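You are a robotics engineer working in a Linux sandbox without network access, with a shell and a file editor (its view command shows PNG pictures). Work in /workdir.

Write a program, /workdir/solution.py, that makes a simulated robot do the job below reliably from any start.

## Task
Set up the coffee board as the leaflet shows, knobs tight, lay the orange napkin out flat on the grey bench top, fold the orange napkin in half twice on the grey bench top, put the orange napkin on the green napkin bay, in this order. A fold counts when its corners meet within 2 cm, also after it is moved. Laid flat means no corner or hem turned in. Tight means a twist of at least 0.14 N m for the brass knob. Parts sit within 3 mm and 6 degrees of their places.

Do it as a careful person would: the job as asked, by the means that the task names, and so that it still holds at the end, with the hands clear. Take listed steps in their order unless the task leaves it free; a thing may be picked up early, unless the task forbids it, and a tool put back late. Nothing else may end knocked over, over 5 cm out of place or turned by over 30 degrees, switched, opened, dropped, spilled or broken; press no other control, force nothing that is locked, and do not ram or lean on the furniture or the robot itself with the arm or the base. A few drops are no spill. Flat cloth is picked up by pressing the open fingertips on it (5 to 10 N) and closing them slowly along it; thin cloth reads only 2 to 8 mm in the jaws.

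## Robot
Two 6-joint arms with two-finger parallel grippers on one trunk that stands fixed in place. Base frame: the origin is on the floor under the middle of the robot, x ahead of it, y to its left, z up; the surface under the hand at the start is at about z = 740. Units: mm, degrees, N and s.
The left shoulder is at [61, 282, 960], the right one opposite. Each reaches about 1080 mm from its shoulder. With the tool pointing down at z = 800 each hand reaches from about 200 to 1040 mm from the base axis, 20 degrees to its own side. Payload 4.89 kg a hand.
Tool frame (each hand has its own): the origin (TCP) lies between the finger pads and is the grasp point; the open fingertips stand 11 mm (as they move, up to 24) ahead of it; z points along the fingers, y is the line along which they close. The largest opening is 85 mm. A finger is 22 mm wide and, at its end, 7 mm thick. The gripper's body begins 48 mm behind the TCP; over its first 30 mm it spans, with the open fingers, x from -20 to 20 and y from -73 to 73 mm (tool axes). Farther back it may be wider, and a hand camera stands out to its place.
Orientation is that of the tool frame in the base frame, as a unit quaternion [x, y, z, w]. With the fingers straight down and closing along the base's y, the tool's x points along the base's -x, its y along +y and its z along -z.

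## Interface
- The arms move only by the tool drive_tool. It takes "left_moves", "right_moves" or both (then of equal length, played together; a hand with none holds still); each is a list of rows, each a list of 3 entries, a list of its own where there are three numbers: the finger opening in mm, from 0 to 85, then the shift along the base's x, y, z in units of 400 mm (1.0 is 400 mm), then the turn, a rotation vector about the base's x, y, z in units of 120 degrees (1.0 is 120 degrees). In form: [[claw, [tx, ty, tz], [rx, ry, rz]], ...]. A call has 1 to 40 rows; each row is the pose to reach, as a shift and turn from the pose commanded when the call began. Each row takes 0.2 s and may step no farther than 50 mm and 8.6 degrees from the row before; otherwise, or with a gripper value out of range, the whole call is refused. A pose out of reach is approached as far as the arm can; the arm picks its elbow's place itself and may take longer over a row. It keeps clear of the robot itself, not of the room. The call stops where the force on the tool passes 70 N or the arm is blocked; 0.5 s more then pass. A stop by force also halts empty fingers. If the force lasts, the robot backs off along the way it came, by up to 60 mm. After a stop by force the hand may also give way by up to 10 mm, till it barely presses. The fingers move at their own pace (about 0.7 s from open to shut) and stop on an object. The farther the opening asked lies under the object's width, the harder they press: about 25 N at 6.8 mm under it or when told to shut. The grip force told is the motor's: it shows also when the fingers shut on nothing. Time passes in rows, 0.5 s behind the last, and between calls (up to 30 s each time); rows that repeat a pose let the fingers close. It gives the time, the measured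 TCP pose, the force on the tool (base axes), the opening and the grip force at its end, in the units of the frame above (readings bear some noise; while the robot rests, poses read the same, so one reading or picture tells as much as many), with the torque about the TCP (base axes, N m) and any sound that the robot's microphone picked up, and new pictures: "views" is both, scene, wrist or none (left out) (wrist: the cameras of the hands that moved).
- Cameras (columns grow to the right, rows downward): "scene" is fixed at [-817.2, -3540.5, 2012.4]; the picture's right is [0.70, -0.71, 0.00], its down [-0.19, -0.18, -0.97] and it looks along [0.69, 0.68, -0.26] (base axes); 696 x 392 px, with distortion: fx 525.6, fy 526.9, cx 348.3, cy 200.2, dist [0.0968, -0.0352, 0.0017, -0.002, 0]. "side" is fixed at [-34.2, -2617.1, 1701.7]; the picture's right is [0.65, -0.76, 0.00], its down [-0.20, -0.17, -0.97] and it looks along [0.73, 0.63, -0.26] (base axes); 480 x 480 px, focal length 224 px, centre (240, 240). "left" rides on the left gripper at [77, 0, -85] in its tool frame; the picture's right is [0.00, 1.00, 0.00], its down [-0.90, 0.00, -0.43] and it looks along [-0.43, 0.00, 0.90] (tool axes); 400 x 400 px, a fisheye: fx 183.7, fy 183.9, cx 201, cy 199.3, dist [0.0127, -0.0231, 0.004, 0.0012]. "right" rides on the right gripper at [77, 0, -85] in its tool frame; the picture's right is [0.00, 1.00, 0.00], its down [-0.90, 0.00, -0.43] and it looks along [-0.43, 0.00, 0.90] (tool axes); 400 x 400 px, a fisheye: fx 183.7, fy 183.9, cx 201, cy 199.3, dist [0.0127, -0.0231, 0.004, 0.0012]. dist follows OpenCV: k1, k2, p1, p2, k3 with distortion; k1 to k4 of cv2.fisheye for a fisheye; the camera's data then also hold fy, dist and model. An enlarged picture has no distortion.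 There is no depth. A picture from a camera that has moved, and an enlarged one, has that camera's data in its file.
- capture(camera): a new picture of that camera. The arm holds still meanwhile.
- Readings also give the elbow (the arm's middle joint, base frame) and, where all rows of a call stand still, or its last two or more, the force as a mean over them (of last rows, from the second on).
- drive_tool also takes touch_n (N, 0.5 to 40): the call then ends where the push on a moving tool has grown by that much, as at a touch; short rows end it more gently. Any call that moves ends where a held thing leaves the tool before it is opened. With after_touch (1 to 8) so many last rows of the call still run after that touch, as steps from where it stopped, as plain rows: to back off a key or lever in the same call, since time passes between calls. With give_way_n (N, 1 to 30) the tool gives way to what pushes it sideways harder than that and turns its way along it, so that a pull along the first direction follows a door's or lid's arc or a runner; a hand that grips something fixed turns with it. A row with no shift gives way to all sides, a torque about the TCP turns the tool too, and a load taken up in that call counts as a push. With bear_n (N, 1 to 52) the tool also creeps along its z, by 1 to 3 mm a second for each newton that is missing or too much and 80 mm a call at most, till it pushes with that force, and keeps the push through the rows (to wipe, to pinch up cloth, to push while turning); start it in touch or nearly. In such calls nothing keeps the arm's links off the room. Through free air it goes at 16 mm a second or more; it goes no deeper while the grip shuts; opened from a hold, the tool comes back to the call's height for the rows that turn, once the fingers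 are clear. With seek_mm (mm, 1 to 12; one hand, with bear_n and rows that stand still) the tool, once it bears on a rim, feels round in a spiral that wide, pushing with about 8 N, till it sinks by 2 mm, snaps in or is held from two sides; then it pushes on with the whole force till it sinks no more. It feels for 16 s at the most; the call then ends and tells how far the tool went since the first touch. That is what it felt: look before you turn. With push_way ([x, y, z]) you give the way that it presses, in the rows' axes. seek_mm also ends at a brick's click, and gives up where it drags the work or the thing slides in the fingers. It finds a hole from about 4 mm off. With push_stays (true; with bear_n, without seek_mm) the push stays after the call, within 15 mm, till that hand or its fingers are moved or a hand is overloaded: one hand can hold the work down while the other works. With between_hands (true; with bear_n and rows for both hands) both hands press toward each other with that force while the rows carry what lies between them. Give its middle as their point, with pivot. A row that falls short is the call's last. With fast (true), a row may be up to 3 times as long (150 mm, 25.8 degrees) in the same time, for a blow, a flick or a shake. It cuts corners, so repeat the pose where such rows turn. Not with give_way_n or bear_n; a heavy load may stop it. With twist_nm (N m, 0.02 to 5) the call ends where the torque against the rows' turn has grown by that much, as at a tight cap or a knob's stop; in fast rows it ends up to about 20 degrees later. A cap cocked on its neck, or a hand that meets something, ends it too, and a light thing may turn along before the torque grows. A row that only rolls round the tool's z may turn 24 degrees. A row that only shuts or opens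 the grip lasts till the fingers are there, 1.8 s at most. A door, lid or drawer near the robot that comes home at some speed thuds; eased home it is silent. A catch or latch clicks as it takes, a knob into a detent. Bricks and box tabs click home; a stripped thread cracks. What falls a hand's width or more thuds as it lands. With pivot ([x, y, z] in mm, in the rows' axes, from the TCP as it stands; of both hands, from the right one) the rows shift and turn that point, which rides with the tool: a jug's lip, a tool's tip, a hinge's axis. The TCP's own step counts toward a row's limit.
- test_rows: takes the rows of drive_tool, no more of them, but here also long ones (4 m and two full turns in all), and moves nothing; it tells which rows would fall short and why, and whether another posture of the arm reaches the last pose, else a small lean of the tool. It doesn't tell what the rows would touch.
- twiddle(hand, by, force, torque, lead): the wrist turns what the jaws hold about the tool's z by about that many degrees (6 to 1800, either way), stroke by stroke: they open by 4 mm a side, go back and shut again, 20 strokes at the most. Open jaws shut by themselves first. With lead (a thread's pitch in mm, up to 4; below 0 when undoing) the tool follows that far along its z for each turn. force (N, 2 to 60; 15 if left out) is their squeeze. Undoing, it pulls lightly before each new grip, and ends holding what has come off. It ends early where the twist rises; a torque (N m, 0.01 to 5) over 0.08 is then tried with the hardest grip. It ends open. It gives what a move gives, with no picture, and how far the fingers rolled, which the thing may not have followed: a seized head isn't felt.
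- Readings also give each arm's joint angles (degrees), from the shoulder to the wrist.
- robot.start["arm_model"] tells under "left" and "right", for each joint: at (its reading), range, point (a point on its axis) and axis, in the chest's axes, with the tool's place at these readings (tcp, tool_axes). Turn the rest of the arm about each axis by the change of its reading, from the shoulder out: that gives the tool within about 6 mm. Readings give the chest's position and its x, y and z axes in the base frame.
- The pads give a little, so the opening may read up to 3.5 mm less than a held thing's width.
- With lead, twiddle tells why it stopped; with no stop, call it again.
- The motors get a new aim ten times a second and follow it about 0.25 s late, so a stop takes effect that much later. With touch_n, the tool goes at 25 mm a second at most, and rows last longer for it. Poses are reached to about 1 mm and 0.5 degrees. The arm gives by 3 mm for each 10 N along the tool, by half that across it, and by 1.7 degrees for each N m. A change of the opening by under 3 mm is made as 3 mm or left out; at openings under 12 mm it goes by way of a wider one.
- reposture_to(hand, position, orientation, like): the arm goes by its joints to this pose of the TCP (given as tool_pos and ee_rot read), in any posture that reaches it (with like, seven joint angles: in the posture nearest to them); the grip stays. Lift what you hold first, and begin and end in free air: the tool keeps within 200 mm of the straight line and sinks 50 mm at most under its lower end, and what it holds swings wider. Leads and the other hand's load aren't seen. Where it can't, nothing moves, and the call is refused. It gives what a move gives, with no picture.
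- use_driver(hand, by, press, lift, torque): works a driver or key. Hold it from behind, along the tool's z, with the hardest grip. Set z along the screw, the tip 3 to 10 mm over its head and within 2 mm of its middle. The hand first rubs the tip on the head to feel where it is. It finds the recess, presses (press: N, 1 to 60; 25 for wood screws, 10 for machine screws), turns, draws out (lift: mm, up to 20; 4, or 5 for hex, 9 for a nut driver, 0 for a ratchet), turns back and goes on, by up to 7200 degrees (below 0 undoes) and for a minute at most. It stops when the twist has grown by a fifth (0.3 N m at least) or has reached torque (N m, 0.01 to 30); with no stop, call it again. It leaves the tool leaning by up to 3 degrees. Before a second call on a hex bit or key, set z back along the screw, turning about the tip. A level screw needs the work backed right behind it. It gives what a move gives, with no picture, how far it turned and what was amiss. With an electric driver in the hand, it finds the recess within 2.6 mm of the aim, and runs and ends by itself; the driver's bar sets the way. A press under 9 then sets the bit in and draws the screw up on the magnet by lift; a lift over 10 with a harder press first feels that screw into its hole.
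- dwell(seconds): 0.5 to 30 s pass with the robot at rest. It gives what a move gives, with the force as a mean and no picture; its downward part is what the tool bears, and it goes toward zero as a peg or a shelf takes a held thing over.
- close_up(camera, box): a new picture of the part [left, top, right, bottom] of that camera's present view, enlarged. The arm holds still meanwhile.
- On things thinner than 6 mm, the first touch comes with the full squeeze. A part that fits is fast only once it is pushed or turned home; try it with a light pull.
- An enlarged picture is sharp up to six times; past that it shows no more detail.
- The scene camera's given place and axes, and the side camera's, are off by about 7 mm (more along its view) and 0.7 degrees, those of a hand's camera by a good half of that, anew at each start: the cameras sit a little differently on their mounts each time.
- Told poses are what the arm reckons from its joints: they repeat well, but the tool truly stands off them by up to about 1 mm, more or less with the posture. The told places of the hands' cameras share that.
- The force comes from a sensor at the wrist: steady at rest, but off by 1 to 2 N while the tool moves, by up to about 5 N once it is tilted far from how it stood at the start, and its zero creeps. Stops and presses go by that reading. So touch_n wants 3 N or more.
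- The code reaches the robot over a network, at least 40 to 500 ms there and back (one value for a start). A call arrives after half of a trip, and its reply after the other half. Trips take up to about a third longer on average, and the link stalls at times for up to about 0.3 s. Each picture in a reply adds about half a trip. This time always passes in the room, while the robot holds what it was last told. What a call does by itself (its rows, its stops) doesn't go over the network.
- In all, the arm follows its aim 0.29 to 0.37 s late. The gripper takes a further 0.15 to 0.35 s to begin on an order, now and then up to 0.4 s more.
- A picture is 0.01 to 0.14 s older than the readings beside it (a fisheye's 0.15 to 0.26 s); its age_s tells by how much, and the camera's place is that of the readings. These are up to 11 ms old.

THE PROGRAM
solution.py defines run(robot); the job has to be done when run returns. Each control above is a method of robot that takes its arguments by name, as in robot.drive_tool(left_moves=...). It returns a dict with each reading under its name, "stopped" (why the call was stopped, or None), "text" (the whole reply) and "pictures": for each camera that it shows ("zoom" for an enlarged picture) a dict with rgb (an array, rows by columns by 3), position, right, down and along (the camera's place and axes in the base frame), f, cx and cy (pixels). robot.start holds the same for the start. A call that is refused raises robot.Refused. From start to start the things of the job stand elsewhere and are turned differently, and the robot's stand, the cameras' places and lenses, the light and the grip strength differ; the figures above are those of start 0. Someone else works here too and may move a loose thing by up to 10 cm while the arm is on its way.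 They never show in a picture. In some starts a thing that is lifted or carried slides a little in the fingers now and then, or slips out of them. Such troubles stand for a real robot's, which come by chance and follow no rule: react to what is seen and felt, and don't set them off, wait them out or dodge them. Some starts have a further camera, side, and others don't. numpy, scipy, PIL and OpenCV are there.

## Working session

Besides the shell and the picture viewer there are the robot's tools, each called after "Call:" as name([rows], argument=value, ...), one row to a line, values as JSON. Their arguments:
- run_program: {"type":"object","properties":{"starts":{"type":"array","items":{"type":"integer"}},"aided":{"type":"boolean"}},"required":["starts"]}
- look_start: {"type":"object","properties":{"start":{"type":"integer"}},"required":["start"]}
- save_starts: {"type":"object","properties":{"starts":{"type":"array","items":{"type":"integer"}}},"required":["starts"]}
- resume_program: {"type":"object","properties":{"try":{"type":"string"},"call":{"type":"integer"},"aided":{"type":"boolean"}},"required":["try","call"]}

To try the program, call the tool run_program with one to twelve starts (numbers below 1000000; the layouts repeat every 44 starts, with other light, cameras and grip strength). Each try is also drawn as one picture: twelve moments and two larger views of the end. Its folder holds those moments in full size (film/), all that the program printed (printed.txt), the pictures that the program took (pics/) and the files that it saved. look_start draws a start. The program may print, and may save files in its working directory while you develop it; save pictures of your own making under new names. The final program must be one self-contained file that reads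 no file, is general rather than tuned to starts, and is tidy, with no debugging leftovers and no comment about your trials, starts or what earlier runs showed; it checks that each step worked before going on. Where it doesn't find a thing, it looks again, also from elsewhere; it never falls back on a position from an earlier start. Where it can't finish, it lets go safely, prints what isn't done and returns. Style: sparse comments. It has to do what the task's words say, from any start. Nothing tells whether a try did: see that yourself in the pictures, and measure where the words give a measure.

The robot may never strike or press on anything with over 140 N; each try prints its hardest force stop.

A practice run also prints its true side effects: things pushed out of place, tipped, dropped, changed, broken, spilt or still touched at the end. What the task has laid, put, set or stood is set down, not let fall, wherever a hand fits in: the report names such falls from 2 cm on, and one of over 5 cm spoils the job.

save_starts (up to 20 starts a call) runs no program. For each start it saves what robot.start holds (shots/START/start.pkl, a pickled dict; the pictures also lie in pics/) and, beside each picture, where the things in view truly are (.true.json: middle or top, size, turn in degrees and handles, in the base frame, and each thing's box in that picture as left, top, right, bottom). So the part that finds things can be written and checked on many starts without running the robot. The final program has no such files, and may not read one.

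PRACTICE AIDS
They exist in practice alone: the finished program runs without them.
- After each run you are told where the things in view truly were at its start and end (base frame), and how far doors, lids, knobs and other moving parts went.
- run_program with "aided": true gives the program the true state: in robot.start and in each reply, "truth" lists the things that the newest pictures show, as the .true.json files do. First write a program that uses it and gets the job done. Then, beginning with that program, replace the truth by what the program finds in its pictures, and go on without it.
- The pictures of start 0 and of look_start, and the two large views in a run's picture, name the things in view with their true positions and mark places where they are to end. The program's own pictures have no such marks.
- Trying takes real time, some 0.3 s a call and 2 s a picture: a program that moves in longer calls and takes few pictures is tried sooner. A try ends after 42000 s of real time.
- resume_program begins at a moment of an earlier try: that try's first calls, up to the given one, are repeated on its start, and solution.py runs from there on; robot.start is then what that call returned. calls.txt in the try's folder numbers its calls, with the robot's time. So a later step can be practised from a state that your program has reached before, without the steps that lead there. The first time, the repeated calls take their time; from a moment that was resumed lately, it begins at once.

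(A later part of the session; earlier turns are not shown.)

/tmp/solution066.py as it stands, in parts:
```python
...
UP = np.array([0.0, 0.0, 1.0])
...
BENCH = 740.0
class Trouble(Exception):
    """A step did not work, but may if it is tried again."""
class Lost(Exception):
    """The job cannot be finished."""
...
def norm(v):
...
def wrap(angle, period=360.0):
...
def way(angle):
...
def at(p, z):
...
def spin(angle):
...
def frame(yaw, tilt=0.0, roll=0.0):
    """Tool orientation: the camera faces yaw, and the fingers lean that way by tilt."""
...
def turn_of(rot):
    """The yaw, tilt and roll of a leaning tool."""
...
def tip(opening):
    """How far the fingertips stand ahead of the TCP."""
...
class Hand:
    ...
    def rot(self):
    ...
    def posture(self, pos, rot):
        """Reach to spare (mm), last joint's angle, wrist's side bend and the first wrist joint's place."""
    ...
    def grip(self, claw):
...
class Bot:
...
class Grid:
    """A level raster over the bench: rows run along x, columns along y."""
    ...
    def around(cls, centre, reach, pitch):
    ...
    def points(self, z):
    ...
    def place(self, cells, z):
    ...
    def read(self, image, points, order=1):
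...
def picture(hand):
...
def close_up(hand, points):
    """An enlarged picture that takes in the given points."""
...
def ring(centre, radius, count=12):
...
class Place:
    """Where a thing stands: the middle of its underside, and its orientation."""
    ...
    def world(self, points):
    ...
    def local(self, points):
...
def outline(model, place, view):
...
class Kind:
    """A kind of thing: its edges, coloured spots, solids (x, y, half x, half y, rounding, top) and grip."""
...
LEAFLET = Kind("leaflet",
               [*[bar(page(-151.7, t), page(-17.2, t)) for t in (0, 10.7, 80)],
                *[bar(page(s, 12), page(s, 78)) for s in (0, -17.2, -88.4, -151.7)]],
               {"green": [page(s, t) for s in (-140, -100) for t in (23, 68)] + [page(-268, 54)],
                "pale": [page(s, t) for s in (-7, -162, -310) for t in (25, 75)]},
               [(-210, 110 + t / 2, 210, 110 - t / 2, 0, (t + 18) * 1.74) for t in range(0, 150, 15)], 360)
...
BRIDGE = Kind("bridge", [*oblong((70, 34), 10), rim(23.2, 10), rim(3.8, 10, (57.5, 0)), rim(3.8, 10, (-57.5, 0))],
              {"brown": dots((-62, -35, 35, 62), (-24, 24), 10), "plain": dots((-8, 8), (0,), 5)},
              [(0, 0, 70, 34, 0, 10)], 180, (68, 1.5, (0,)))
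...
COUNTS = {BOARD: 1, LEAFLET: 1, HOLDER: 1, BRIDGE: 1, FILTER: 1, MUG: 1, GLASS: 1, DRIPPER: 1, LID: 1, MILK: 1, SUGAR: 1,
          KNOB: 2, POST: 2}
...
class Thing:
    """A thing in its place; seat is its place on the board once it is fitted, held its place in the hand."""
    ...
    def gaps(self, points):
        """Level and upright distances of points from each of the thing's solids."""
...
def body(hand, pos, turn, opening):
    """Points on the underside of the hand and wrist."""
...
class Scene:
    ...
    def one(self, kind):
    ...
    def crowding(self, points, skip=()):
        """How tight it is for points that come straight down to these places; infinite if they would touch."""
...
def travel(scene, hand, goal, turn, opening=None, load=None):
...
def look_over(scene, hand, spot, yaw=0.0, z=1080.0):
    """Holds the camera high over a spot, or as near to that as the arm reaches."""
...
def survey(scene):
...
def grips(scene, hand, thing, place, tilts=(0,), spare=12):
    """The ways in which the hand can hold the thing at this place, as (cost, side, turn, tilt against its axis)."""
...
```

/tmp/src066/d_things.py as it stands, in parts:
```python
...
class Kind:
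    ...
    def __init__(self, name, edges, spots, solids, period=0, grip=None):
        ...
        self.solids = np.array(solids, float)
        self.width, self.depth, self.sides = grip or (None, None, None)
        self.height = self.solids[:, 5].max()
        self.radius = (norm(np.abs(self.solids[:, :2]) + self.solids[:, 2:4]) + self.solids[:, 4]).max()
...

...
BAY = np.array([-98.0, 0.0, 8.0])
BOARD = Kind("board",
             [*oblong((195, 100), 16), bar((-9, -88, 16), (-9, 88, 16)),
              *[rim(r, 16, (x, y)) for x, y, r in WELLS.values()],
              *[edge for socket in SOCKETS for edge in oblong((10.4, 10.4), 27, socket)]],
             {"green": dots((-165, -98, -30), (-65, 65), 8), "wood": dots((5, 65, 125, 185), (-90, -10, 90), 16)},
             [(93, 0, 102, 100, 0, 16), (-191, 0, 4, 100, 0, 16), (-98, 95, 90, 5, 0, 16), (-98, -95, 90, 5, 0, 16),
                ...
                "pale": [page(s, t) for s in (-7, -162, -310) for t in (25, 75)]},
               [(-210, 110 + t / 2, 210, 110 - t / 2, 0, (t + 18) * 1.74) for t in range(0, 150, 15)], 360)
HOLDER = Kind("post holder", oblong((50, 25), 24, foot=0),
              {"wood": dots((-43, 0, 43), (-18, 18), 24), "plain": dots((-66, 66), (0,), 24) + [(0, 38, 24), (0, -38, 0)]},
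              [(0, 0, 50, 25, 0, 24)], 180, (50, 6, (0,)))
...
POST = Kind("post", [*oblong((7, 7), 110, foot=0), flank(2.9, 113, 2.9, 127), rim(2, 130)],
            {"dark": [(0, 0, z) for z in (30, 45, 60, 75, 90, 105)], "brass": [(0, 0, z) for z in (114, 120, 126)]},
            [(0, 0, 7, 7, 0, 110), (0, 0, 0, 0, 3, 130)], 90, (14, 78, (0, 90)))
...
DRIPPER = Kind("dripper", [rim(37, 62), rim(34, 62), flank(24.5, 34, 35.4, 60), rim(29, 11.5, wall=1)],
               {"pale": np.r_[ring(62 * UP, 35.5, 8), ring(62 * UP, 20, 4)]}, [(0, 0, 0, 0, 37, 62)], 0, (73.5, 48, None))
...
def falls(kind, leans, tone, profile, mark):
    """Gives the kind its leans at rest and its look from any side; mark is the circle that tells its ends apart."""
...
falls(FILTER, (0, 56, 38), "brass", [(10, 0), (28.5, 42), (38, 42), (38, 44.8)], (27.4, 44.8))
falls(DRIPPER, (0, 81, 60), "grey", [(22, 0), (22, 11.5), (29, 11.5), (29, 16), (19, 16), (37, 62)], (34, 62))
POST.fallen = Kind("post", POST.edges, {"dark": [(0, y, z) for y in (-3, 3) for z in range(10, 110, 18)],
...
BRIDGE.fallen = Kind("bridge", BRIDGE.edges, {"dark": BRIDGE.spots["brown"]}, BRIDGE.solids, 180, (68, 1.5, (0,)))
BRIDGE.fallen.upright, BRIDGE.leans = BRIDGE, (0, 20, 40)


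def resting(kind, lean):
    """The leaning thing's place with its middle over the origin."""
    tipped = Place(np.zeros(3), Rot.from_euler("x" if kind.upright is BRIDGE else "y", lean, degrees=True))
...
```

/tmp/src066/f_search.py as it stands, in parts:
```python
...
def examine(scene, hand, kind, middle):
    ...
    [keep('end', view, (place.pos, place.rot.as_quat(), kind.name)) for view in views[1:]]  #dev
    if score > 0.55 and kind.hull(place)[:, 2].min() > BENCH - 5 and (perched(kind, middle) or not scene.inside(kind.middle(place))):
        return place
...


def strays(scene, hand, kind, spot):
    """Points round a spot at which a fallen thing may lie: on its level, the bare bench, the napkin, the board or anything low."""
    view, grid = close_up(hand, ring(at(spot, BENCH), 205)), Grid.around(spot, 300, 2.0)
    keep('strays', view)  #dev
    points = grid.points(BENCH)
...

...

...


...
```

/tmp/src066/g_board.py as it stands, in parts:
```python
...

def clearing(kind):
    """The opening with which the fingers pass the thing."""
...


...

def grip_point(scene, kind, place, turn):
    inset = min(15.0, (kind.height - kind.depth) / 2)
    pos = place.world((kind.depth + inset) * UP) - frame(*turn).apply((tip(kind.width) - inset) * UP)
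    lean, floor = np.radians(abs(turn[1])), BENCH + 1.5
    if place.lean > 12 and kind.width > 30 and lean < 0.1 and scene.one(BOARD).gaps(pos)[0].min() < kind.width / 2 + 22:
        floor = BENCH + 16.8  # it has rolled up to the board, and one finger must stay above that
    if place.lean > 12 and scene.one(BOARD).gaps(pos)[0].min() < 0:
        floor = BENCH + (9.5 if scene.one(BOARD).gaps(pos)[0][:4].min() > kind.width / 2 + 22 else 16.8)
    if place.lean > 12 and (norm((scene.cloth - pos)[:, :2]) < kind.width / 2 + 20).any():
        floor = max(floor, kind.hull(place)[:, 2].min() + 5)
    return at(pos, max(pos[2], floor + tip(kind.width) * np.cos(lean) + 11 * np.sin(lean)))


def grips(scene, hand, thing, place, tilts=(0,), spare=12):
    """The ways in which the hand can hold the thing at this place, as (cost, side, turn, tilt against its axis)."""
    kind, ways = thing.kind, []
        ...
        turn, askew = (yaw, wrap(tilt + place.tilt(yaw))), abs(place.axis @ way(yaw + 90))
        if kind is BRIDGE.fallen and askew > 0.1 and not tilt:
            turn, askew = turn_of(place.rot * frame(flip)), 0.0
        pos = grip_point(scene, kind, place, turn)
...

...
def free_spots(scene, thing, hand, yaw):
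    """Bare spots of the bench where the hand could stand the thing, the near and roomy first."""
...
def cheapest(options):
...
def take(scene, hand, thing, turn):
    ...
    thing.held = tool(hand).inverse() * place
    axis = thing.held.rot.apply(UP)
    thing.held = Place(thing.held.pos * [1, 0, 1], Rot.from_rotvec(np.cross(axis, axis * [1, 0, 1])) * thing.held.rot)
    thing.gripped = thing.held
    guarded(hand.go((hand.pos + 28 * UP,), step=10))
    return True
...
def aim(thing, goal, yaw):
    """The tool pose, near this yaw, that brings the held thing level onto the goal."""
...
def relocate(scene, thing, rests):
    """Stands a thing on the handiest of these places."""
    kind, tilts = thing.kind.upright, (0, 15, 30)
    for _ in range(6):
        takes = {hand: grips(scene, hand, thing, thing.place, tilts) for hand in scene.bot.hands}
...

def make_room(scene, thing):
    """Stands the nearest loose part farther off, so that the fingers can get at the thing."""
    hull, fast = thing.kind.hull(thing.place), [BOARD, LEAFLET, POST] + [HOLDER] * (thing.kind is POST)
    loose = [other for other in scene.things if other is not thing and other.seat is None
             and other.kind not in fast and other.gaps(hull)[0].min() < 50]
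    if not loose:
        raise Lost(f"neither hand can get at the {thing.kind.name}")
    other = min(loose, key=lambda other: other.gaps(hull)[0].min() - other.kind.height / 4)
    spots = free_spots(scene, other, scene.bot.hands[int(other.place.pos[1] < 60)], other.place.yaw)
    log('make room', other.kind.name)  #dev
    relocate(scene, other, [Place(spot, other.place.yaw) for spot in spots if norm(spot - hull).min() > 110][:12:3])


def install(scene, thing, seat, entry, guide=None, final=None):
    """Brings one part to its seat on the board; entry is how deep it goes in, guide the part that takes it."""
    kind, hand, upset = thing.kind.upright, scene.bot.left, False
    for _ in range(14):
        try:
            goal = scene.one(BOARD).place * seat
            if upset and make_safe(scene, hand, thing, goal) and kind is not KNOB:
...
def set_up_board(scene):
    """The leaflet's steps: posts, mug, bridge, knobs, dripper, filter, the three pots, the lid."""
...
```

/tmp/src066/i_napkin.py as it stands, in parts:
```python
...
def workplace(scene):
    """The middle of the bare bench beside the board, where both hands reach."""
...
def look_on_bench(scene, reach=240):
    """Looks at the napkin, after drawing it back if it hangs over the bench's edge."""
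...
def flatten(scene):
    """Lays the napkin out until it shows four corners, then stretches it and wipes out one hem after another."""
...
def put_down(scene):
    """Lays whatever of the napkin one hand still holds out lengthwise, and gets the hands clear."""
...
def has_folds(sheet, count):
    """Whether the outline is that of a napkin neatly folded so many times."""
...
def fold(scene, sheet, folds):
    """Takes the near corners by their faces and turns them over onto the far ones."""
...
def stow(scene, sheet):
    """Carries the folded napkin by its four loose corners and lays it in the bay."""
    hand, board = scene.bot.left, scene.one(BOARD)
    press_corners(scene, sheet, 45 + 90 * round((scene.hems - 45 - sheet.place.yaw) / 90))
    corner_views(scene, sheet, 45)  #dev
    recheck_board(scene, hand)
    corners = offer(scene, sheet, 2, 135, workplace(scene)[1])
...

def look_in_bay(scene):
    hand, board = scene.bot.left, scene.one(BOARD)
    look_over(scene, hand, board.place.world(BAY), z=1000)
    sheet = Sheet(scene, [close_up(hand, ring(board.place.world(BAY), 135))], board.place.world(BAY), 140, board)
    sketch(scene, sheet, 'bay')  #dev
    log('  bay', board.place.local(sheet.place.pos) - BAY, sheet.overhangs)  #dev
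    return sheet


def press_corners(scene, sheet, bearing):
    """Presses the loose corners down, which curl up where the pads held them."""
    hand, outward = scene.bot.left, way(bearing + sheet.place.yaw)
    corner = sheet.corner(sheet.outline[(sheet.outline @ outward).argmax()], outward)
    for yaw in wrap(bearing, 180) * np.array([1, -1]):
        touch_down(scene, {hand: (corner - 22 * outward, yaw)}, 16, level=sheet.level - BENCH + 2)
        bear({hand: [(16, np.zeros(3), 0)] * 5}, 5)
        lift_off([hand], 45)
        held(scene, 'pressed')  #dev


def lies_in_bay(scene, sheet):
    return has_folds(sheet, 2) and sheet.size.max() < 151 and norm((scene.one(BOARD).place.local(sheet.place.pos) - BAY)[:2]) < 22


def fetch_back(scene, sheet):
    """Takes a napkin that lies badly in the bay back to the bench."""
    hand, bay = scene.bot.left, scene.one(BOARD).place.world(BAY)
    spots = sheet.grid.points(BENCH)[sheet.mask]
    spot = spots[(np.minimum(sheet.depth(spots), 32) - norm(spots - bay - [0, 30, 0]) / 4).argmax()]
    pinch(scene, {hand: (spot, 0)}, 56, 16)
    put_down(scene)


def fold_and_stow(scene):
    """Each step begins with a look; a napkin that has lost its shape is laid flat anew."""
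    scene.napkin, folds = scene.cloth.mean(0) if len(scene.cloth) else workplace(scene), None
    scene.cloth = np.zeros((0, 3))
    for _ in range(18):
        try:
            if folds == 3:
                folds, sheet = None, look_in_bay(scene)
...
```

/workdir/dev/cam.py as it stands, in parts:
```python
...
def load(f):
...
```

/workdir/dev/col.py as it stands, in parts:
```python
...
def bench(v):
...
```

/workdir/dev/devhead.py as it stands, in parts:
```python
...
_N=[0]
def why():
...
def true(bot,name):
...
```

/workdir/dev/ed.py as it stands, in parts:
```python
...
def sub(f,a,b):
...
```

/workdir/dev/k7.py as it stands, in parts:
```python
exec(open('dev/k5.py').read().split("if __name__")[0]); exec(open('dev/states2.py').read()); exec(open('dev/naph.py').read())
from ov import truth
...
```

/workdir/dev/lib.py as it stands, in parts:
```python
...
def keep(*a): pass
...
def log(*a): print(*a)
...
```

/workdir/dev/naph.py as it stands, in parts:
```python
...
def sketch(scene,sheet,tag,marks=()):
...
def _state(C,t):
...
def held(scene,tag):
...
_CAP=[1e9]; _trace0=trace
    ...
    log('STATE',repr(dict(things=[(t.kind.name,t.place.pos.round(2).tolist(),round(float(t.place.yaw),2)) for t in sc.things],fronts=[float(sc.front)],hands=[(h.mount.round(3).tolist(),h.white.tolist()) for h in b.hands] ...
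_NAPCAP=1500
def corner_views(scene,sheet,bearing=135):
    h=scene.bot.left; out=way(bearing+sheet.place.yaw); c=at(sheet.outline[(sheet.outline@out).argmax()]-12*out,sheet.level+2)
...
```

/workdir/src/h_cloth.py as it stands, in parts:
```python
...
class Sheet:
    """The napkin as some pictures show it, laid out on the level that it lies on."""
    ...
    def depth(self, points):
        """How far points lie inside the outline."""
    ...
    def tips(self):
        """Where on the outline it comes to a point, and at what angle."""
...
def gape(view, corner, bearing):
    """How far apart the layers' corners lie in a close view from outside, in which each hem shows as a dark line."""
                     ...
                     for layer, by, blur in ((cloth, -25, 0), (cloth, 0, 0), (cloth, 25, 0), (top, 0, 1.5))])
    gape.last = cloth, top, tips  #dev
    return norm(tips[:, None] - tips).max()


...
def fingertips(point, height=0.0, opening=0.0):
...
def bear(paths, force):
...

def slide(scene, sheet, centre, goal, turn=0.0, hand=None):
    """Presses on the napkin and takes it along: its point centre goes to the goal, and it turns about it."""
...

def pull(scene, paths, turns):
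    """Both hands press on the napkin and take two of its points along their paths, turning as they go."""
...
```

```bash
cd /workdir && python3 - <<'E'
exec(open('dev/ed.py').read())
s=open('src/h_cloth.py').read()
a=s.index('def slide('); b=s.index('def pull(')
s=s[:a]+'''def slide(scene, sheet, centre, goal, turn=0.0):
    """Presses on the napkin and takes it along: its point centre goes to the goal, and it turns about it."""
    def moved(points, share):
        return centre + (goal - centre) * share + spin(turn * share).apply(points - centre)

    centre, goal, best = at(centre, BENCH), at(goal, BENCH), (-np.inf,)
    spots = sheet.grid.points(BENCH)[::5, ::5][sheet.mask[::5, ::5]]
    lead = (spots - sheet.middle) @ (goal - centre) / (norm(goal - centre) + 3 * abs(turn) + 1e-6)
    room = np.min([thing.gaps(spots)[0].min(-1) for thing in scene.things], 0)
    for yaw in np.arange(-75, 91, 15.0):
        firm = np.min([sheet.depth(spots + by * way(yaw + 90)) for by in (-44, 44)], 0)
        merit = 4 * np.minimum(firm, 24) + 5 * np.minimum(room, 70) + 0.3 * lead - 0.2 * norm(spots - sheet.middle)
        merit -= abs(yaw + turn / 2) / 30 + 5 * np.maximum(scene.front + 22 + 44 * abs(way(yaw + turn)[1]) - moved(spots, 1)[:, 0], 0)
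        best = max(best, (merit.max(), yaw, merit.argmax()))
    yaw, spot = best[1], spots[best[2]]
    poses = [(fingertips(moved(spot, share), 3, 80), (yaw + turn * share, 0)) for share in np.linspace(0, 1, 12)]
    hand = max(scene.bot.hands, key=lambda hand: min(hand.posture(pos, frame(*lean))[0] for pos, lean in poses))
    blocked = np.isinf([scene.crowding(body(hand, *pose, 80)) for pose in poses])
    if blocked.any():
        if not blocked[0]:
            pinch(scene, {hand: (spot, yaw)}, 56)
        raise Trouble("the napkin has to be lifted past something")
    touch_down(scene, {hand: (spot, yaw)}, 80, 75)
    count = int(norm(goal - centre) / 330) + 1
    for part in range(count):
        shares = (part + ramp(max(norm(moved(spot, 1) - spot) / 10, abs(turn) / 6) / count)) / count
        bear({hand: [(80, moved(spot, share) - moved(spot, shares[0]), turn * (share - shares[0])) for share in shares]}, 4)
    lift_off([hand])
    scene.napkin, scene.hems = moved(sheet.middle, 1), scene.hems + turn


'''+s[b:]
open('src/h_cloth.py','w').write(s)
s=open('src/i_napkin.py').read()
a=s.index('def look_in_bay(')
s=s[:a]+'''def look_in_bay(scene):
    """The napkin as it lies in the bay, or None."""
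    hand, board = scene.bot.left, scene.one(BOARD)
    look_over(scene, hand, board.place.world(BAY), z=1000)
    view = close_up(hand, ring(board.place.world(BAY), 135))
    try:
        sheet = Sheet(scene, [view], board.place.world(BAY), 140, board)
    except Trouble:
        return None
    sketch(scene, sheet, 'bay')  #dev
    log('  bay', board.place.local(sheet.place.pos) - BAY, sheet.overhangs)  #dev
    return sheet


def press_corners(scene, sheet, bearing):
    """Presses the loose corners down, which curl up where the pads held them; tells how far apart they then lie."""
    hand, outward = scene.bot.left, way(bearing + sheet.place.yaw)
    corner = at(sheet.corner(sheet.outline[(sheet.outline @ outward).argmax()], outward), sheet.level)
    for yaw in wrap(bearing, 180) * np.array([1, -1]):
        touch_down(scene, {hand: (corner - 22 * outward, yaw)}, 16, level=sheet.level - BENCH + 2)
        bear({hand: [(16, np.zeros(3), 0)] * 5}, 5)
        lift_off([hand], 45)
        held(scene, 'pressed')  #dev
    corner -= 12 * outward
    travel(scene, hand, corner + 45 * way(bearing) + 50 * UP, (bearing - 180, 0), 85)
    return gape(close_up(hand, ring(corner + 2 * UP, 42)), corner, bearing)


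def lies_in_bay(scene, sheet):
    offset = norm((scene.one(BOARD).place.local(sheet.place.pos) - BAY)[:2]) if sheet else np.inf
    return offset < 22 and has_folds(sheet, 2) and sheet.size.max() < 151


def settle(scene, leeway):
    """Tells whether the napkin lies neatly in the bay; one that lies there badly is taken back to the bench."""
    hand, bay, sheet = scene.bot.left, scene.one(BOARD).place.world(BAY), look_in_bay(scene)
    if lies_in_bay(scene, sheet):
        neat, sheet = press_corners(scene, sheet, 135) < 16.5 + leeway, look_in_bay(scene)
        if neat and lies_in_bay(scene, sheet):
            return True
    if sheet:
        spots = sheet.grid.points(BENCH)[sheet.mask]
        spot = spots[(np.minimum(sheet.depth(spots), 32) - norm(spots - bay - [0, 30, 0]) / 4).argmax()]
        pinch(scene, {hand: (spot, 0)}, 56, 16)
        check_cloth([hand])
        put_down(scene)
    return False


def fold_and_stow(scene):
    """Each step begins with a look; a napkin that has lost its shape, or whose corners gape, is laid flat anew."""
    scene.napkin, folds, leeway = scene.cloth.mean(0) if len(scene.cloth) else workplace(scene), None, 0.0
    scene.cloth = np.zeros((0, 3))
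    for _ in range(40):
        try:
            if folds == 3:
                if settle(scene, leeway):
                    return
                folds, leeway = None, min(leeway + 1, 3.5)
            if folds is None:
                flatten(scene)
                log('FLAT', scene.bot.now['time'])  #dev
                folds = 0
            sheet = look_on_bench(scene, (240, 200, 160)[folds])
            sketch(scene, sheet, f'folds {folds}')  #dev
            bearing = 45 + 90 * round((scene.hems - 45 - sheet.place.yaw) / 90)
            if not has_folds(sheet, folds):
                folds = None
            elif folds < 2:
                fold(scene, sheet, folds)
                folds += 1
            elif sheet.size.max() < 147 + leeway and press_corners(scene, sheet, bearing) < 18 + leeway:
                stow(scene, sheet)
                folds = 3
            else:
                folds, leeway = None, min(leeway + 1, 3.5)
        except Trouble:
            log(' trouble', why())  #dev
            put_down(scene)
    raise Lost("the napkin could not be folded neatly")
'''
s=s.replace('''    press_corners(scene, sheet, 45 + 90 * round((scene.hems - 45 - sheet.place.yaw) / 90))
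    corner_views(scene, sheet, 45)  #dev
''','')
open('src/i_napkin.py','w').write(s)
sub('h_cloth.py','''    gape.last = cloth, top, tips  #dev
''','''    gape.last = cloth, top, tips  #dev
    gaped(view, bearing, norm(tips[:, None] - tips).max())  #dev
''')
sub('d_things.py','(t + 18) * 1.74) for t in range(0, 150, 15)]','(t + 8) * 1.74) for t in range(0, 150, 6)]')
s=open('dev/naph.py').read(); s=s[:s.index('def corner_views')]+'''def gaped(view,bearing,g):
    t=true(view.hand.bot,'orange napkin'); C=np.array(t[0]['own_corners'],float) if t else None
    keep('corner_out',view,C); log('   GAPE',bearing,round(float(g),1),_state(C,t[0]) if t else '')
'''
s=s.replace('_NAPCAP=1500','_NAPCAP=2000')
open('dev/naph.py','w').write(s)
E
grep -n "slide(" src/*.py | grep -v "def " | cut -c1-170; cat dev/lib.py; python3 -c "
import json;print(json.load(open('/workdir/dev/leaflets.json'))[35])"; grep -h STATE runs/*start35/log.txt | head -1 | cut -c1-300; ls shots/35 shots/35/pics
```

```text
src/i_napkin.py:72:        slide(scene, sheet, sheet.middle, goal, -facing)
src/i_napkin.py:123:    slide(scene, sheet, sheet.middle, goal, -sheet.place.yaw)
src/i_napkin.py:133:        slide(scene, sheet, sheet.middle, sheet.middle + [65, 0, 0])
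src/i_napkin.py:230:        slide(scene, sheet, sheet.place.pos, goal, turn)
src/i_napkin.py:237:    slide(scene, sheet, sheet.place.pos, sheet.place.pos + shift, -np.clip(sheet.place.yaw, -4, 4))
import sys,glob,pickle,json,os
exec(''.join(open(f).read() for f in sorted(glob.glob('/workdir/src/*.py'))))
def trace(*a): pass
def keep(*a): pass
def versus(*a): return ''
def log(*a): print(*a)
np.set_printoptions(precision=2,suppress=True,linewidth=200)
class FH:
    def __init__(s,name): s.name=name; s.white=None; s.mount=np.zeros(6); s.side=1 if name=='left' else -1
def views(d,pat='*'):
    H={n:FH(n) for n in('left','right')}; out=[]
    for f in sorted(glob.glob(f'{d}/v[0-9][0-9][0-9]_{pat}.pkl')):
        r=pickle.load(open(f,'rb')); h=H[r['hand']]; h.pos,h.rot,h.width=r['tool'][0],Rot.from_quat(r['tool'][1]),r['tool'][2]
        if 'mount' in r:
            h=FH(r['hand']); h.pos,h.rot,h.width=r['tool'][0],Rot.from_quat(r['tool'][1]),r['tool'][2]; h.mount=r['mount']; h.white=r['white']
        v=View(r['data'],h); v.call=r.get('call'); v.tag=r['tag']; v.file=f; v.extra=r.get('extra'); out.append(v)
    return out
def bgr(v,s=1):
    im=np.clip(v.rgb,0,255).astype(np.uint8)[:,:,::-1].copy()
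    return cv2.resize(im,None,fx=s,fy=s,interpolation=cv2.INTER_CUBIC) if s!=1 else im
sys.path.insert(0,'/workdir/dev')
from mg import montage
def show(ims,cols=4,out='/workdir/dev/m.png',rot=False,size=None): montage(ims,out,cols,rot,size)
def draw(v,items,s=2,text=None):
    im=bgr(v,s)
    for model,place in items:
        pairs=place.world(outline(model,place,v)); 
        if not len(pairs): continue
        px=v.project(pairs[:,0]); _,_,w,near=match(v,pairs,0.6)
        for p,ok in zip(px,(w>.3)&near):
            cv2.circle(im,tuple(np.round(((p+.5)*s-.5)*8).astype(int)),int(9+2*s),(0,255,0) if ok else (255,0,255),-1,cv2.LINE_AA,3)
    if text: cv2.putText(im,text,(3,18),0,.55,(255,255,255),3); cv2.putText(im,text,(3,18),0,.55,(0,0,0),1)
    return im
def measure(build,g0,items,slack,reaches=(1.5,1,.7,.5,.5),mount=False,gs=2.0):
    """joint fit of shape parameters; items: list of [place, views]"""
    keys=list(g0); g=np.array([g0[k] for k in keys],float); free=np.flatnonzero(slack)
    for reach in reaches:
        hands=list({id(v.hand):v.hand for _,vs in items for v in vs}.values()) if mount else []
        n=len(g)+len(items)*len(free)+6*len(hands)
        H=np.zeros((n,n)); b=np.zeros(n); rows=[]
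        M=build(**dict(zip(keys,g))); Ms=[build(**dict(zip(keys,g+1e-3*np.eye(len(g))[k]))) for k in range(len(g))]
        for i,(pl,vs) in enumerate(items):
            for v in vs:
                v.mounted(v.hand.mount); e=outline(M,pl,v); q,a,w,_=match(v,pl.world(e),reach)
                f=lambda pl,e:((v.project(pl.world(e[:,0]))-q)*a).sum(1)
                r=f(pl,e); J=np.zeros((len(r),n))
                for k,m in enumerate(Ms):
                    e2=outline(m,pl,v)
                    if len(e2)==len(e): J[:,k]=(f(pl,e2)-r)/1e-3
                for j,k in enumerate(free):
                    d=np.eye(6)[k]*.01; J[:,len(g)+i*len(free)+j]=(f(Place(pl.pos+d[:3],Rot.from_rotvec(d[3:],degrees=True)*pl.rot),e)-r)/.01
                if mount:
                    o=len(g)+len(items)*len(free)+6*[id(h) for h in hands].index(id(v.hand))
                    for k in range(6): v.mounted(v.hand.mount+np.eye(6)[k]*.01); J[:,o+k]=(f(pl,e)-r)/.01
                    v.mounted(v.hand.mount)
                rows.append((J,r,w,np.full(len(r),max(.5,.3*reach*v.focal[0]/norm(pl.pos-v.eye)))))
        J,r,w,wd=[np.concatenate(x) for x in zip(*rows)]; st=np.zeros(n)
        pri=np.r_[np.full(len(g),gs),np.tile(np.array(slack)[free],len(items)),np.tile([3,3,3,.5,.5,.5],len(hands))]**-2.0
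        for _ in range(6):
            W=w/(1+((r+J@st)/wd)**2)/(4*wd**2); st=-np.linalg.solve(J.T@(J*W[:,None])+np.diag(pri),J.T@(W*r))
        g+=st[:len(g)]
        for i,it in enumerate(items):
            d=np.zeros(6); d[free]=st[len(g)+i*len(free):len(g)+(i+1)*len(free)]; it[0]=Place(it[0].pos+d[:3],Rot.from_rotvec(d[3:],degrees=True)*it[0].rot)
        for j,h in enumerate(hands): o=len(g)+len(items)*len(free)+6*j; h.mount=h.mount+st[o:o+6]
    for _,vs in items:
        for v in vs: v.mounted(v.hand.mount)
    return dict(zip(keys,np.round(g,2).tolist()))
from ov import truth
def startviews(n):
    s=pickle.load(open(f'/workdir/shots/{n}/start.pkl','rb')); out=[]
    for k in('left','right'):
        h=FH(k); h.pos,h.rot,h.width=np.array(s[k+'_tool_pos']),Rot.from_quat(s[k+'_ee_rot']),85.
        out.append(View(s['pictures'][k],h))
    return out

KINDS={k.name.replace(' ','_'):k for k in COUNTS}
def checks(d,pat='*',sel=None,cols=6,size=320):
    ims=[]
    for v in views(d,pat):
        k=KINDS.get(v.tag.replace('held_',''))
        if k is None or v.extra is None: continue
        pl=Place(v.extra[0],Rot.from_quat(v.extra[1])); s,c=support(k.edges,pl,v),colouring(k,pl,v)
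        if sel and not sel(v,s,c): continue
        ims.append(draw(v,[(k.edges,pl)],1,f'{os.path.basename(v.file)[1:4]} {v.tag} {s:.2f} {c:.2f}'))
    return ims
[[855.7, -104.8, 740.0], -87.6]
STATE {'things': [('board', [722.19, 315.34, 740.0], -90.91), ('leaflet', [843.8, -112.14, 740.0], -93.79), ('bridge', [768.61, 221.94, 858.0], -91.32), ('filter', [768.05, 221.6, 876.0], -91.02), ('mug', [768.9, 222.37, 748.0], -91.34), ('glass', [661.18, 157.4, 748.0], -90.94), ('dripper', [767.98
shots/35:
pics
start.pkl

shots/35/pics:
000_left.json
000_left.png
000_left.true.json
000_right.json
000_right.png
000_right.true.json
000_scene.json
000_scene.png
000_scene.true.json
000_side.json
000_side.png
000_side.true.json
```

```bash
cd /workdir && for r in 065_start108 065_start110 064_start104; do echo $r; grep -n -A14 -E "trouble.*bridge|DROP.*bridge" runs/$r/log.txt | grep -v -E "check|stray" | cut -c1-260 | head -14; done; cat dev/d3.py; python3 dev/pv.py runs/066_start115 150 999 1 260
```

```text
065_start108
90:DROP bridge [-4.03  2.96  0.  ] 182 309.9
91: trouble probe 60.0 [793.9 301.3 928. ] [{'name': 'stand bridge', 'centre': [702.0, 303.0, 761.0], 'size': [140.0, 68.0, 10.0], 'yaw': -110.0, 'tilt': 180, 'foot_top_z': [756.0, 766.0]}]
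95-route bridge left [89.89  0.  ] [89.89  0.  ]  [797.31 298.14 858.  ] 0
97-refind bridge
105-   poses [793. 300. 868.] [(0.47, 15, -78), (0.61, 15, 19), (0.47, 40, -16)] flipped 0.0 colour 0.87
065_start110
129:DROP bridge [ 0.88 -9.96  0.  ] 276 575.2
130: trouble probe 60.0 [771.4 274.7 929.3] [{'name': 'stand bridge', 'centre': [840.0, 287.0, 756.0], 'size': [140.0, 68.0, 10.0], 'yaw': -89.0, 'tilt': 162, 'foot_top_z': [740.0, 771.0]}]
134-route bridge left [-89.87   0.  ] [-89.87   0.  ]  [770.5  284.71 858.  ] 0
136-refind bridge
064_start104
65: trouble a move was stopped: stopped in row 4 (left hand): the held thing left the tool; the commanded pose is now the measured one 58.0 [764.3 251.5 928.7] [{'name': 'stand bridge', 'centre': [770.0, 251.0, 879.0], 'size': [140.0, 68.0, 10.0], 'yaw': 91.0,
69-route bridge left [88.96  0.  ] [88.96  0.  ]  [763.83 251.24 858.  ] 0
71-refind bridge
75-   poses [838. 439. 749.] [(0.28, 3, 65)] flipped 0.0 colour 0.0
import traceback
_hover,_install=hover,install; _done=set(); _R=[None,True]
def hover(scene,hand,thing,goal,yaw,height):
    rng=_R[0]
    if _R[1] and id(thing) not in _done and goal.pos[2]>BENCH+4:
        _done.add(id(thing))
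        if rng.uniform()<(0.25 if thing.kind in (POST,KNOB) else 0.6):
            pos,turn=aim(thing,goal,yaw); off=way(rng.uniform(0,360))*rng.choice([0,2,5,10])
            travel(scene,hand,pos+height*UP+off,turn,load=thing); c=hand.claw
            hand.grip(min(85,hand.width+8)); hand.grip(c); log('DROP',thing.kind.name,off,_N[0],hand.bot.now['time'])
            raise Trouble('probe')
    _hover(scene,hand,thing,goal,yaw,height)
def install(scene,thing,*a):
    _install(scene,thing,*a); log('RESULT',thing.kind.name,scene.bot.now['time'])
def run(robot):
    b=Bot(robot); sc=Scene(b); _R[0]=np.random.default_rng(int(abs(b.left.pos).sum()*10)+1); _CAP[0]=2300
    try:
        survey(sc); _R[1]=norm(sc.one(BOARD).place.pos-[718,345,740])>4
        set_up_board(sc); log('BOARD DONE')
    except Exception as e: log('RESULT EXC',traceback.format_exc()[-700:] if not isinstance(e,(Lost,Trouble,Capped)) else repr(e))
```

View /workdir/dev/m.png

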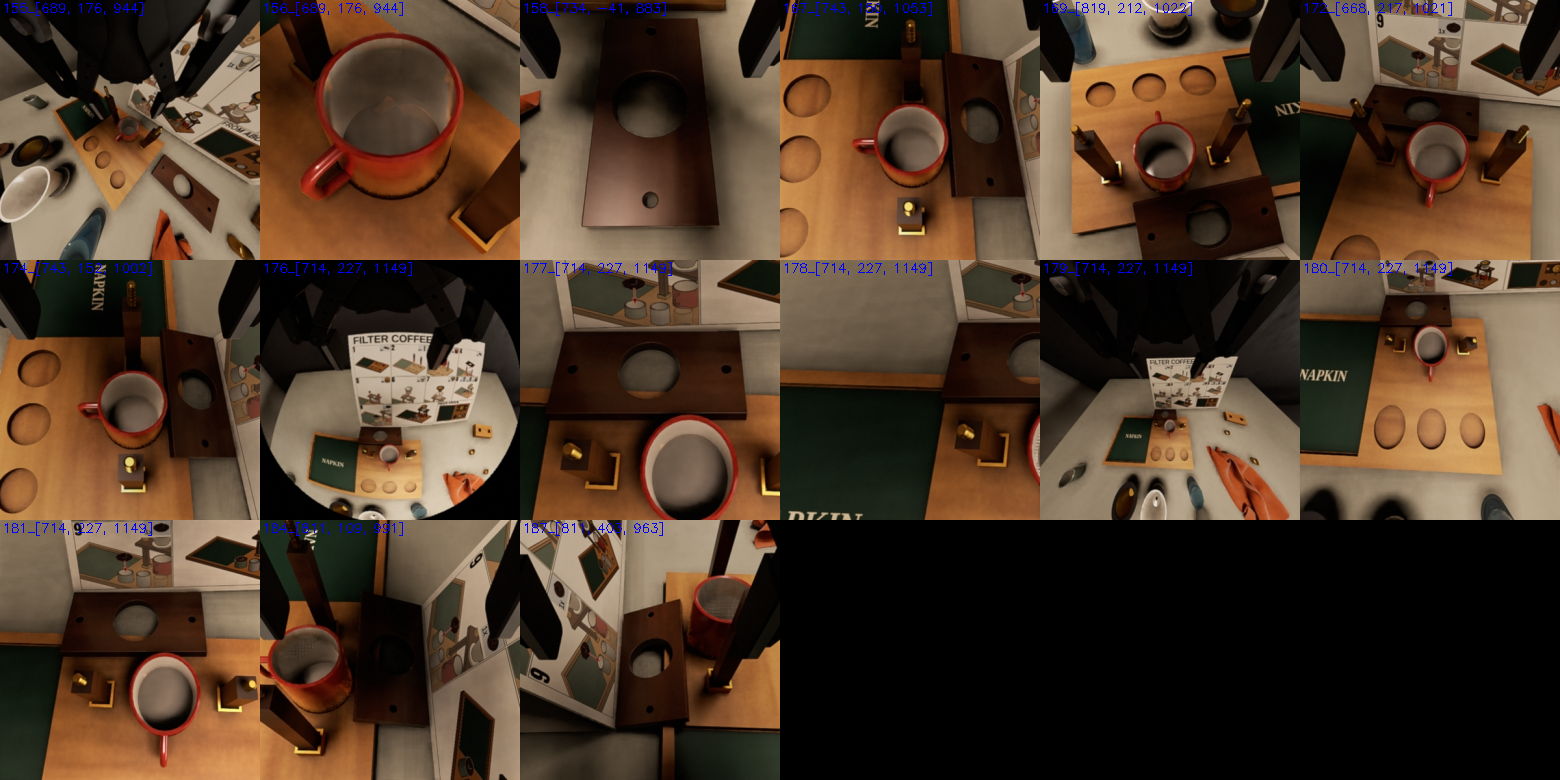

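```bash
cd /workdir && grep -E "found|RESULT EXC|make room" runs/065_start108/log.txt runs/065_start110/log.txt | cut -c1-220; cat > dev/t36.py <<'E'
exec(open('/workdir/dev/lib.py').read())
import ast
class R: pass
def scene_of(n):
    for f in sorted(glob.glob('runs/*/log.txt'))[::-1]:
        if int(f.split('start')[1].split('/')[0])%44!=n%44: continue
        L=[l for l in open(f) if l.startswith('STATE')]
        if L: break
    else: return None
    st=ast.literal_eval(L[0][6:])
    r=R(); r.start=pickle.load(open(f'shots/{n%44}/start.pkl','rb')); b=Bot(r); sc=Scene(b); K={k.name:k for k in COUNTS}
    sc.things=[Thing(K[k],Place(p,y)) for k,p,y in st['things'] if k in('board','leaflet','post','mug')]; sc.fronts=st['fronts']; return sc
if __name__=='__main__':
  END=Kind('bridge',BRIDGE.edges,{},[(-45.2,0,70,34,0,10)],360,(49.6,1.5,(90,)))
  for n in range(44):
    sc=scene_of(n)
    if sc is None: continue
    B=sc.one(BOARD).place; gap=B.local(sc.one(LEAFLET).place.world([-340,0,0]))[1]-100; res=''
    for v,z,lean in ((115,11,-18),(-45,16,0),(-20,16,0)):
        for du in (-50,-30,-15,0,15,30,50):
            P=B*Place((92.5+du,v,z),Rot.from_euler('x',lean,degrees=True))
            t=Thing(BRIDGE.fallen if lean else BRIDGE,P); a=any(grips(sc,h,t,t.place,(0,15,-15,30,-30,45,-45)) for h in sc.bot.hands); b=False
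            for e in (0,180):
                t=Thing(END,P*Place((0,0,0),e)*Place((45.2,0,0))); b|=any(grips(sc,h,t,t.place,(0,8,-8,15,-15,22,-22,30,-30,42,-42)) for h in sc.bot.hands)
            res+='-neB'[a+2*b]
        res+=' '
    print(n,round(gap),res,end=' | ')
E
python3 dev/t36.py
```

```text
runs/065_start108/log.txt: found bridge [702.   302.76 761.06] 1 -28 [([702.0, 303.0, 761.0], 180)]
runs/065_start108/log.txt:RESULT EXC Lost('neither hand can get at the bridge')
runs/065_start110/log.txt: found post [687.22 263.37 764.5 ] 89 164 [([771.0, 342.0, 813.0], 0), ([689.0, 263.0, 763.0], 90)]
runs/065_start110/log.txt: found bridge [838.82 287.4  755.37] 18 2 [([840.0, 287.0, 756.0], 162)]
runs/065_start110/log.txt:RESULT EXC Lost('neither hand can get at the bridge')
0 33 eeeeeee BBeeBBB eeeeeee  | 1 112 eeeeeee BBBeBBB eeeeeee  | 2 68 eeeeeee BBBeeBB eeeeeee  | 3 28 eeeeeee BBeeBBB eeeeeee  | 4 126 eeeeeee BBeeBBB eeeeeee  | 5 89 Beeeeee BBeeBBB eeeeeee  | 6 53 eeeeeee BBBeBBB eeeeeee  | 7 38 eeeeeee BBBeBBB eeeeeee  | 8 113 Beeeeee BBBeBBB eeeeeee  | 9 75 eeeeeee BBBeBBB eeeeeee  | 10 34 eeeeeee BBBeeBB eeeeeee  | 11 74 eeeeeee BBBeeBB eeeeeee  | 12 21 ------- BBBeBBB eeeeeee  | 13 87 eeeeeee BBeeBBB eeeeeee  | 14 97 eeeeeee BBBeeBB eeeeeee  | 15 72 eeeeeee BBBeBBB eeeeeee  | 16 36 eeeeeee BBeeBBB eeeeeee  | 17 54 eeeeeee BBBeeBB eeeeeee  | 18 64 eeeeeee BBBeeBB eeeeeee  | 19 35 eeeeeee BBBeeBB eeeeeee  | 20 73 eeeeeee BBBeeBB eeeeeee  | 21 45 eeeeeee BBeeBBB eeeeeee  | 22 52 eeeeeee BBeeBBB eeeeeee  | 23 69 eeeeeee BBBeBBB eeeeeee  | 24 29 eeeeeee BBeeBBB eeeeeee  | 25 34 eeeeeee BBeeBBB eeeeeee  | 26 56 eeeeeee BBBeBBB eeeeeee  | 27 53 eeeeeee BBeeBBB eeeeeee  | Traceback (most recent call last):
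  File "/workdir/dev/t36.py", line 16, in <module>
    sc=scene_of(n)
  File "/workdir/dev/t36.py", line 10, in scene_of
    st=ast.literal_eval(L[0][6:])
    node_or_string = parse(node_or_string.lstrip(" \t"), mode='eval')
    return compile(source, filename, mode, flags,
                   _feature_version=feature_version, optimize=optimize)
  File "<unknown>", line 1
    {'things': [('board', [717.0, 328.62, 740.0], -89.24), ('leaflet', [844.02, -37.14, 740.0], -92.55), ('bridge', [742.06, 46.41, 740.0], 90.42), ('filter', [507.76, 367.29, 740.0], 0.0), ('mug', [517.85, 489.6, 740.0], -89.91), ('glass', [463.11, 62.07, 740.0], 0.0), ('dripper', [500.17, 268.76, 740.0], 0.0), ('lid', [508.7, 653.84, 740.0], 0.0), ('sugar pot', [598.07, 583.03, 740.0], 0.0), ('milk pot', [551.96, 144.99, 740.0], 0.0), ('post holder', [702.34, -129.36, 740.0], 94.86), ('knob', [755.78, -276.87, 740.0], 0.0), ('knob', [872.21, -166.72, 740.0], 0.0), ('post', [704.36, -157.03, 746.0], 94.65), ('post', [699.62, -101.44, 746.0], 94.94)], 'fronts': [421.0], 'hands': [([2.343, 2.005, -9.758, -0.196, -0.43, -0.359], [227.017578125, 222.0478515625, 199.6259765625]), ([-0.478, 2.423, 2.114, 0.365, 0.013, 0.007], [210.75390625, 210.40625, 195.015625])]} 55
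                                                                                                                                                                                                                                                                                                                                                                                                                                                                                                                                                                                                                                                                                                                                                                                                                                                                                                          ^^
SyntaxError: invalid syntax
```

```bash
cd /workdir && python3 - <<'E'
exec(open('dev/ed.py').read())
sub('d_things.py','''        self.width, self.depth, self.sides = grip or (None, None, None)
''','''        (self.width, self.depth, self.sides), self.aside = grip or (None, None, None), np.zeros(3)
''')
sub('d_things.py','''BRIDGE.fallen.upright, BRIDGE.leans = BRIDGE, (0, 20, 40)
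''','''BRIDGE.fallen.upright, BRIDGE.leans = BRIDGE, (0, 20, 40)
# Where its long sides cannot be got at, the bridge is held between its big hole and one end.
BRIDGE_END = Kind("bridge", BRIDGE.edges, BRIDGE.fallen.spots, BRIDGE.solids, 360, (49.6, 1.5, (90,)))
BRIDGE_END.upright, BRIDGE_END.aside = BRIDGE, np.array([45.2, 0, 0])
''')
s=open('src/g_board.py').read()
a=s.index('def grip_point'); b=s.index('def grips(')
s=s[:a]+'''def grip_point(scene, kind, place, turn):
    inset = min(15.0, (kind.height - kind.depth) / 2)
    pos = place.world(kind.aside + (kind.depth + inset) * UP) - frame(*turn).apply((tip(kind.width) - inset) * UP)
    lean, floor = np.radians(abs(turn[1])), BENCH + 1.5
    if place.lean > 12 and kind.upright is not BRIDGE:
        # Beside a fallen thing, the fingertips must stay above the board and the napkin.
        board, reach = scene.one(BOARD).gaps(pos)[0], kind.width / 2 + 22
        if board.min() < reach * (kind.width > 30 and lean < 0.1):
            floor = BENCH + (9.5 if board[:4].min() > reach else 16.8)
        if (norm((scene.cloth - pos)[:, :2]) < reach).any():
            floor = max(floor, kind.hull(place)[:, 2].min() + 5)
    return at(pos, max(pos[2], floor + tip(kind.width) * np.cos(lean) + 11 * np.sin(lean)))


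'''+s[b:]
open('src/g_board.py','w').write(s)
sub('g_board.py','''        if kind is BRIDGE.fallen and askew > 0.1 and not tilt:
            turn, askew = turn_of(place.rot * frame(flip)), 0.0''','''        if kind.upright is BRIDGE and askew > 0.1 and not tilt:
            turn, askew = turn_of(place.rot * frame(side + flip)), 0.0''')
sub('g_board.py','''    axis = thing.held.rot.apply(UP)
    thing.held = Place(thing.held.pos * [1, 0, 1], Rot.from_rotvec(np.cross(axis, axis * [1, 0, 1])) * thing.held.rot)
    thing.gripped = thing.held
''','''    axis, centred = thing.held.axis, thing.held.pos - thing.held.world(kind.aside) * [0, 1, 0]
    thing.gripped = thing.held = Place(centred, Rot.from_rotvec(np.cross(axis, axis * [1, 0, 1])) * thing.held.rot)
''')
sub('g_board.py','''    kind, tilts = thing.kind.upright, (0, 15, 30)
''','''    kind, tilts = thing.kind.upright, SLANTS if thing.kind is BRIDGE_END else (0, 15, 30)
''')
sub('g_board.py','''def clearing(kind):''','''SLANTS = (0, 8, -8, 15, -15, 22, -22)


def clearing(kind):''')
s=open('src/g_board.py').read()
a=s.index('def make_room'); b=s.index('def install(')
s=s[:a]+'''def make_room(scene, thing):
    """Stands the nearest loose part farther off, so that the fingers can get at the thing; the bridge itself is lifted out by an end."""
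    hull, fast = thing.kind.hull(thing.place), [BOARD, LEAFLET, POST] + [HOLDER] * (thing.kind is POST)
    loose = [other for other in scene.things if other is not thing and other.seat is None
             and other.kind not in fast and other.gaps(hull)[0].min() < 50]
    if thing.kind.upright is BRIDGE:
        kind, thing.kind = thing.kind, BRIDGE_END
        ends = [thing.place * Place(np.zeros(3), by) for by in (0, 180)]
        end = cheapest([(grip[0], end) for end in ends for hand in scene.bot.hands for grip in grips(scene, hand, thing, end, SLANTS)])
        thing.kind, thing.place, loose = (BRIDGE_END, end[0], [thing]) if end else (kind, thing.place, loose)
    if not loose:
        raise Lost(f"neither hand can get at the {thing.kind.name}")
    other = min(loose, key=lambda other: other.gaps(hull)[0].min() - other.kind.height / 4)
    spots = [[spot for spot in free_spots(scene, other, hand, other.place.yaw) if norm(spot - hull).min() > 110] for hand in scene.bot.hands]
    log('make room', other.kind.name)  #dev
    relocate(scene, other, [Place(spot, other.place.yaw) for own in spots for spot in own[:12:3]])


'''+s[b:]
open('src/g_board.py','w').write(s)
sub('f_search.py','if score > 0.55 and kind.hull','if score > 0.63 and kind.hull')
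sub('f_search.py','''    view, grid = close_up(hand, ring(at(spot, BENCH), 205)), Grid.around(spot, 300, 2.0)
''','''    view = max(picture(hand), close_up(hand, ring(at(spot, BENCH), 205)), key=lambda view: view.focal[0])
    grid = Grid.around(spot, 300, 2.0)
''')
sub('d_things.py','falls(DRIPPER, (0, 81, 60)','falls(DRIPPER, (0, 81, 60, 22)')
E
grep -h -B1 "^ found" runs/06[1-5]*/log.txt | grep poses | sed -E 's/.*\] \[//' | python3 -c "
import sys,re
print(sorted(max(float(x) for x in re.findall(r'\((\d\.\d+),',l)) for l in sys.stdin))"
cat > dev/d4.py <<'E'
import traceback
_hover,_install=hover,install; _done=set(); _R=[None]
class Enough(Exception): pass
def hover(scene,hand,thing,goal,yaw,height):
    rng=_R[0]
    if id(thing) not in _done and goal.pos[2]>BENCH+4 and thing.kind is BRIDGE:
        _done.add(id(thing))
        pos,turn=aim(thing,goal,yaw); off=np.array([rng.choice([-1,1,1])*rng.uniform(5,22),rng.uniform(-15,15),0])
        travel(scene,hand,pos+height*UP+off,turn,load=thing); c=hand.claw
        hand.grip(min(85,hand.width+8)); hand.grip(c); log('DROP',thing.kind.name,off,_N[0],hand.bot.now['time'])
        raise Trouble('probe')
    _hover(scene,hand,thing,goal,yaw,height)
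def install(scene,thing,*a):
    _install(scene,thing,*a); log('RESULT',thing.kind.name,scene.bot.now['time'])
    if thing.kind is BRIDGE: raise Enough()
def run(robot):
    b=Bot(robot); sc=Scene(b); _R[0]=np.random.default_rng(int(abs(b.left.pos).sum()*10)+1); _CAP[0]=800
    try:
        survey(sc); set_up_board(sc)
    except Exception as e: log('RESULT EXC',traceback.format_exc()[-700:] if not isinstance(e,(Lost,Trouble,Capped,Enough)) else repr(e))
E
dev/mk.sh dev/naph.py dev/d4.py
```

```text
[0.58, 0.59, 0.68, 0.68, 0.7, 0.7, 0.72, 0.74, 0.75, 0.75, 0.75, 0.76, 0.76, 0.76, 0.78, 0.79, 0.81, 0.81, 0.82, 0.82, 0.83, 0.84, 0.84, 0.84, 0.85, 0.86, 0.86, 0.86, 0.86, 0.87, 0.87, 0.87, 0.87, 0.88, 0.88, 0.88, 0.88, 0.89, 0.89, 0.9, 0.9, 0.9, 0.9, 0.91, 0.94, 0.95, 0.95, 0.96, 0.96, 1.0, 1.01, 1.03, 1.05, 1.13]
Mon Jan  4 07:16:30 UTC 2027
```

```bash
cd /workdir && grep -B1 "^ found" runs/06[1-5]*/log.txt | grep -A1 -E "poses.*\((0\.58|0\.59)," | grep -v -E "\(0\.[6-9][0-9]?,|\(1\." | grep -A1 poses | cut -c1-250
```

```text
runs/062_start83/log.txt-   poses [1131.  -39.  748.] [(0.07, 0, -155), (0.58, 90, -90), (0.41, 90, -90)] flipped 0.55 colour 0.5
runs/062_start83/log.txt: found post [1144.3   -34.64  733.11] 90 -90 [([707.0, 371.0, 763.0], 90), ([658.0, -120.0, 811.0], 0)]
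--
runs/065_start112/log.txt-   poses [884. 204. 746.] [(0.21, 1, -144), (0.57, 89, 89), (0.59, 89, -92)] flipped 0.55 colour 0.84
runs/065_start112/log.txt: found post [882.21 219.92 753.16] 89 -92 [([733.0, 212.0, 768.0], 96), ([831.0, -243.0, 811.0], 0)]
```

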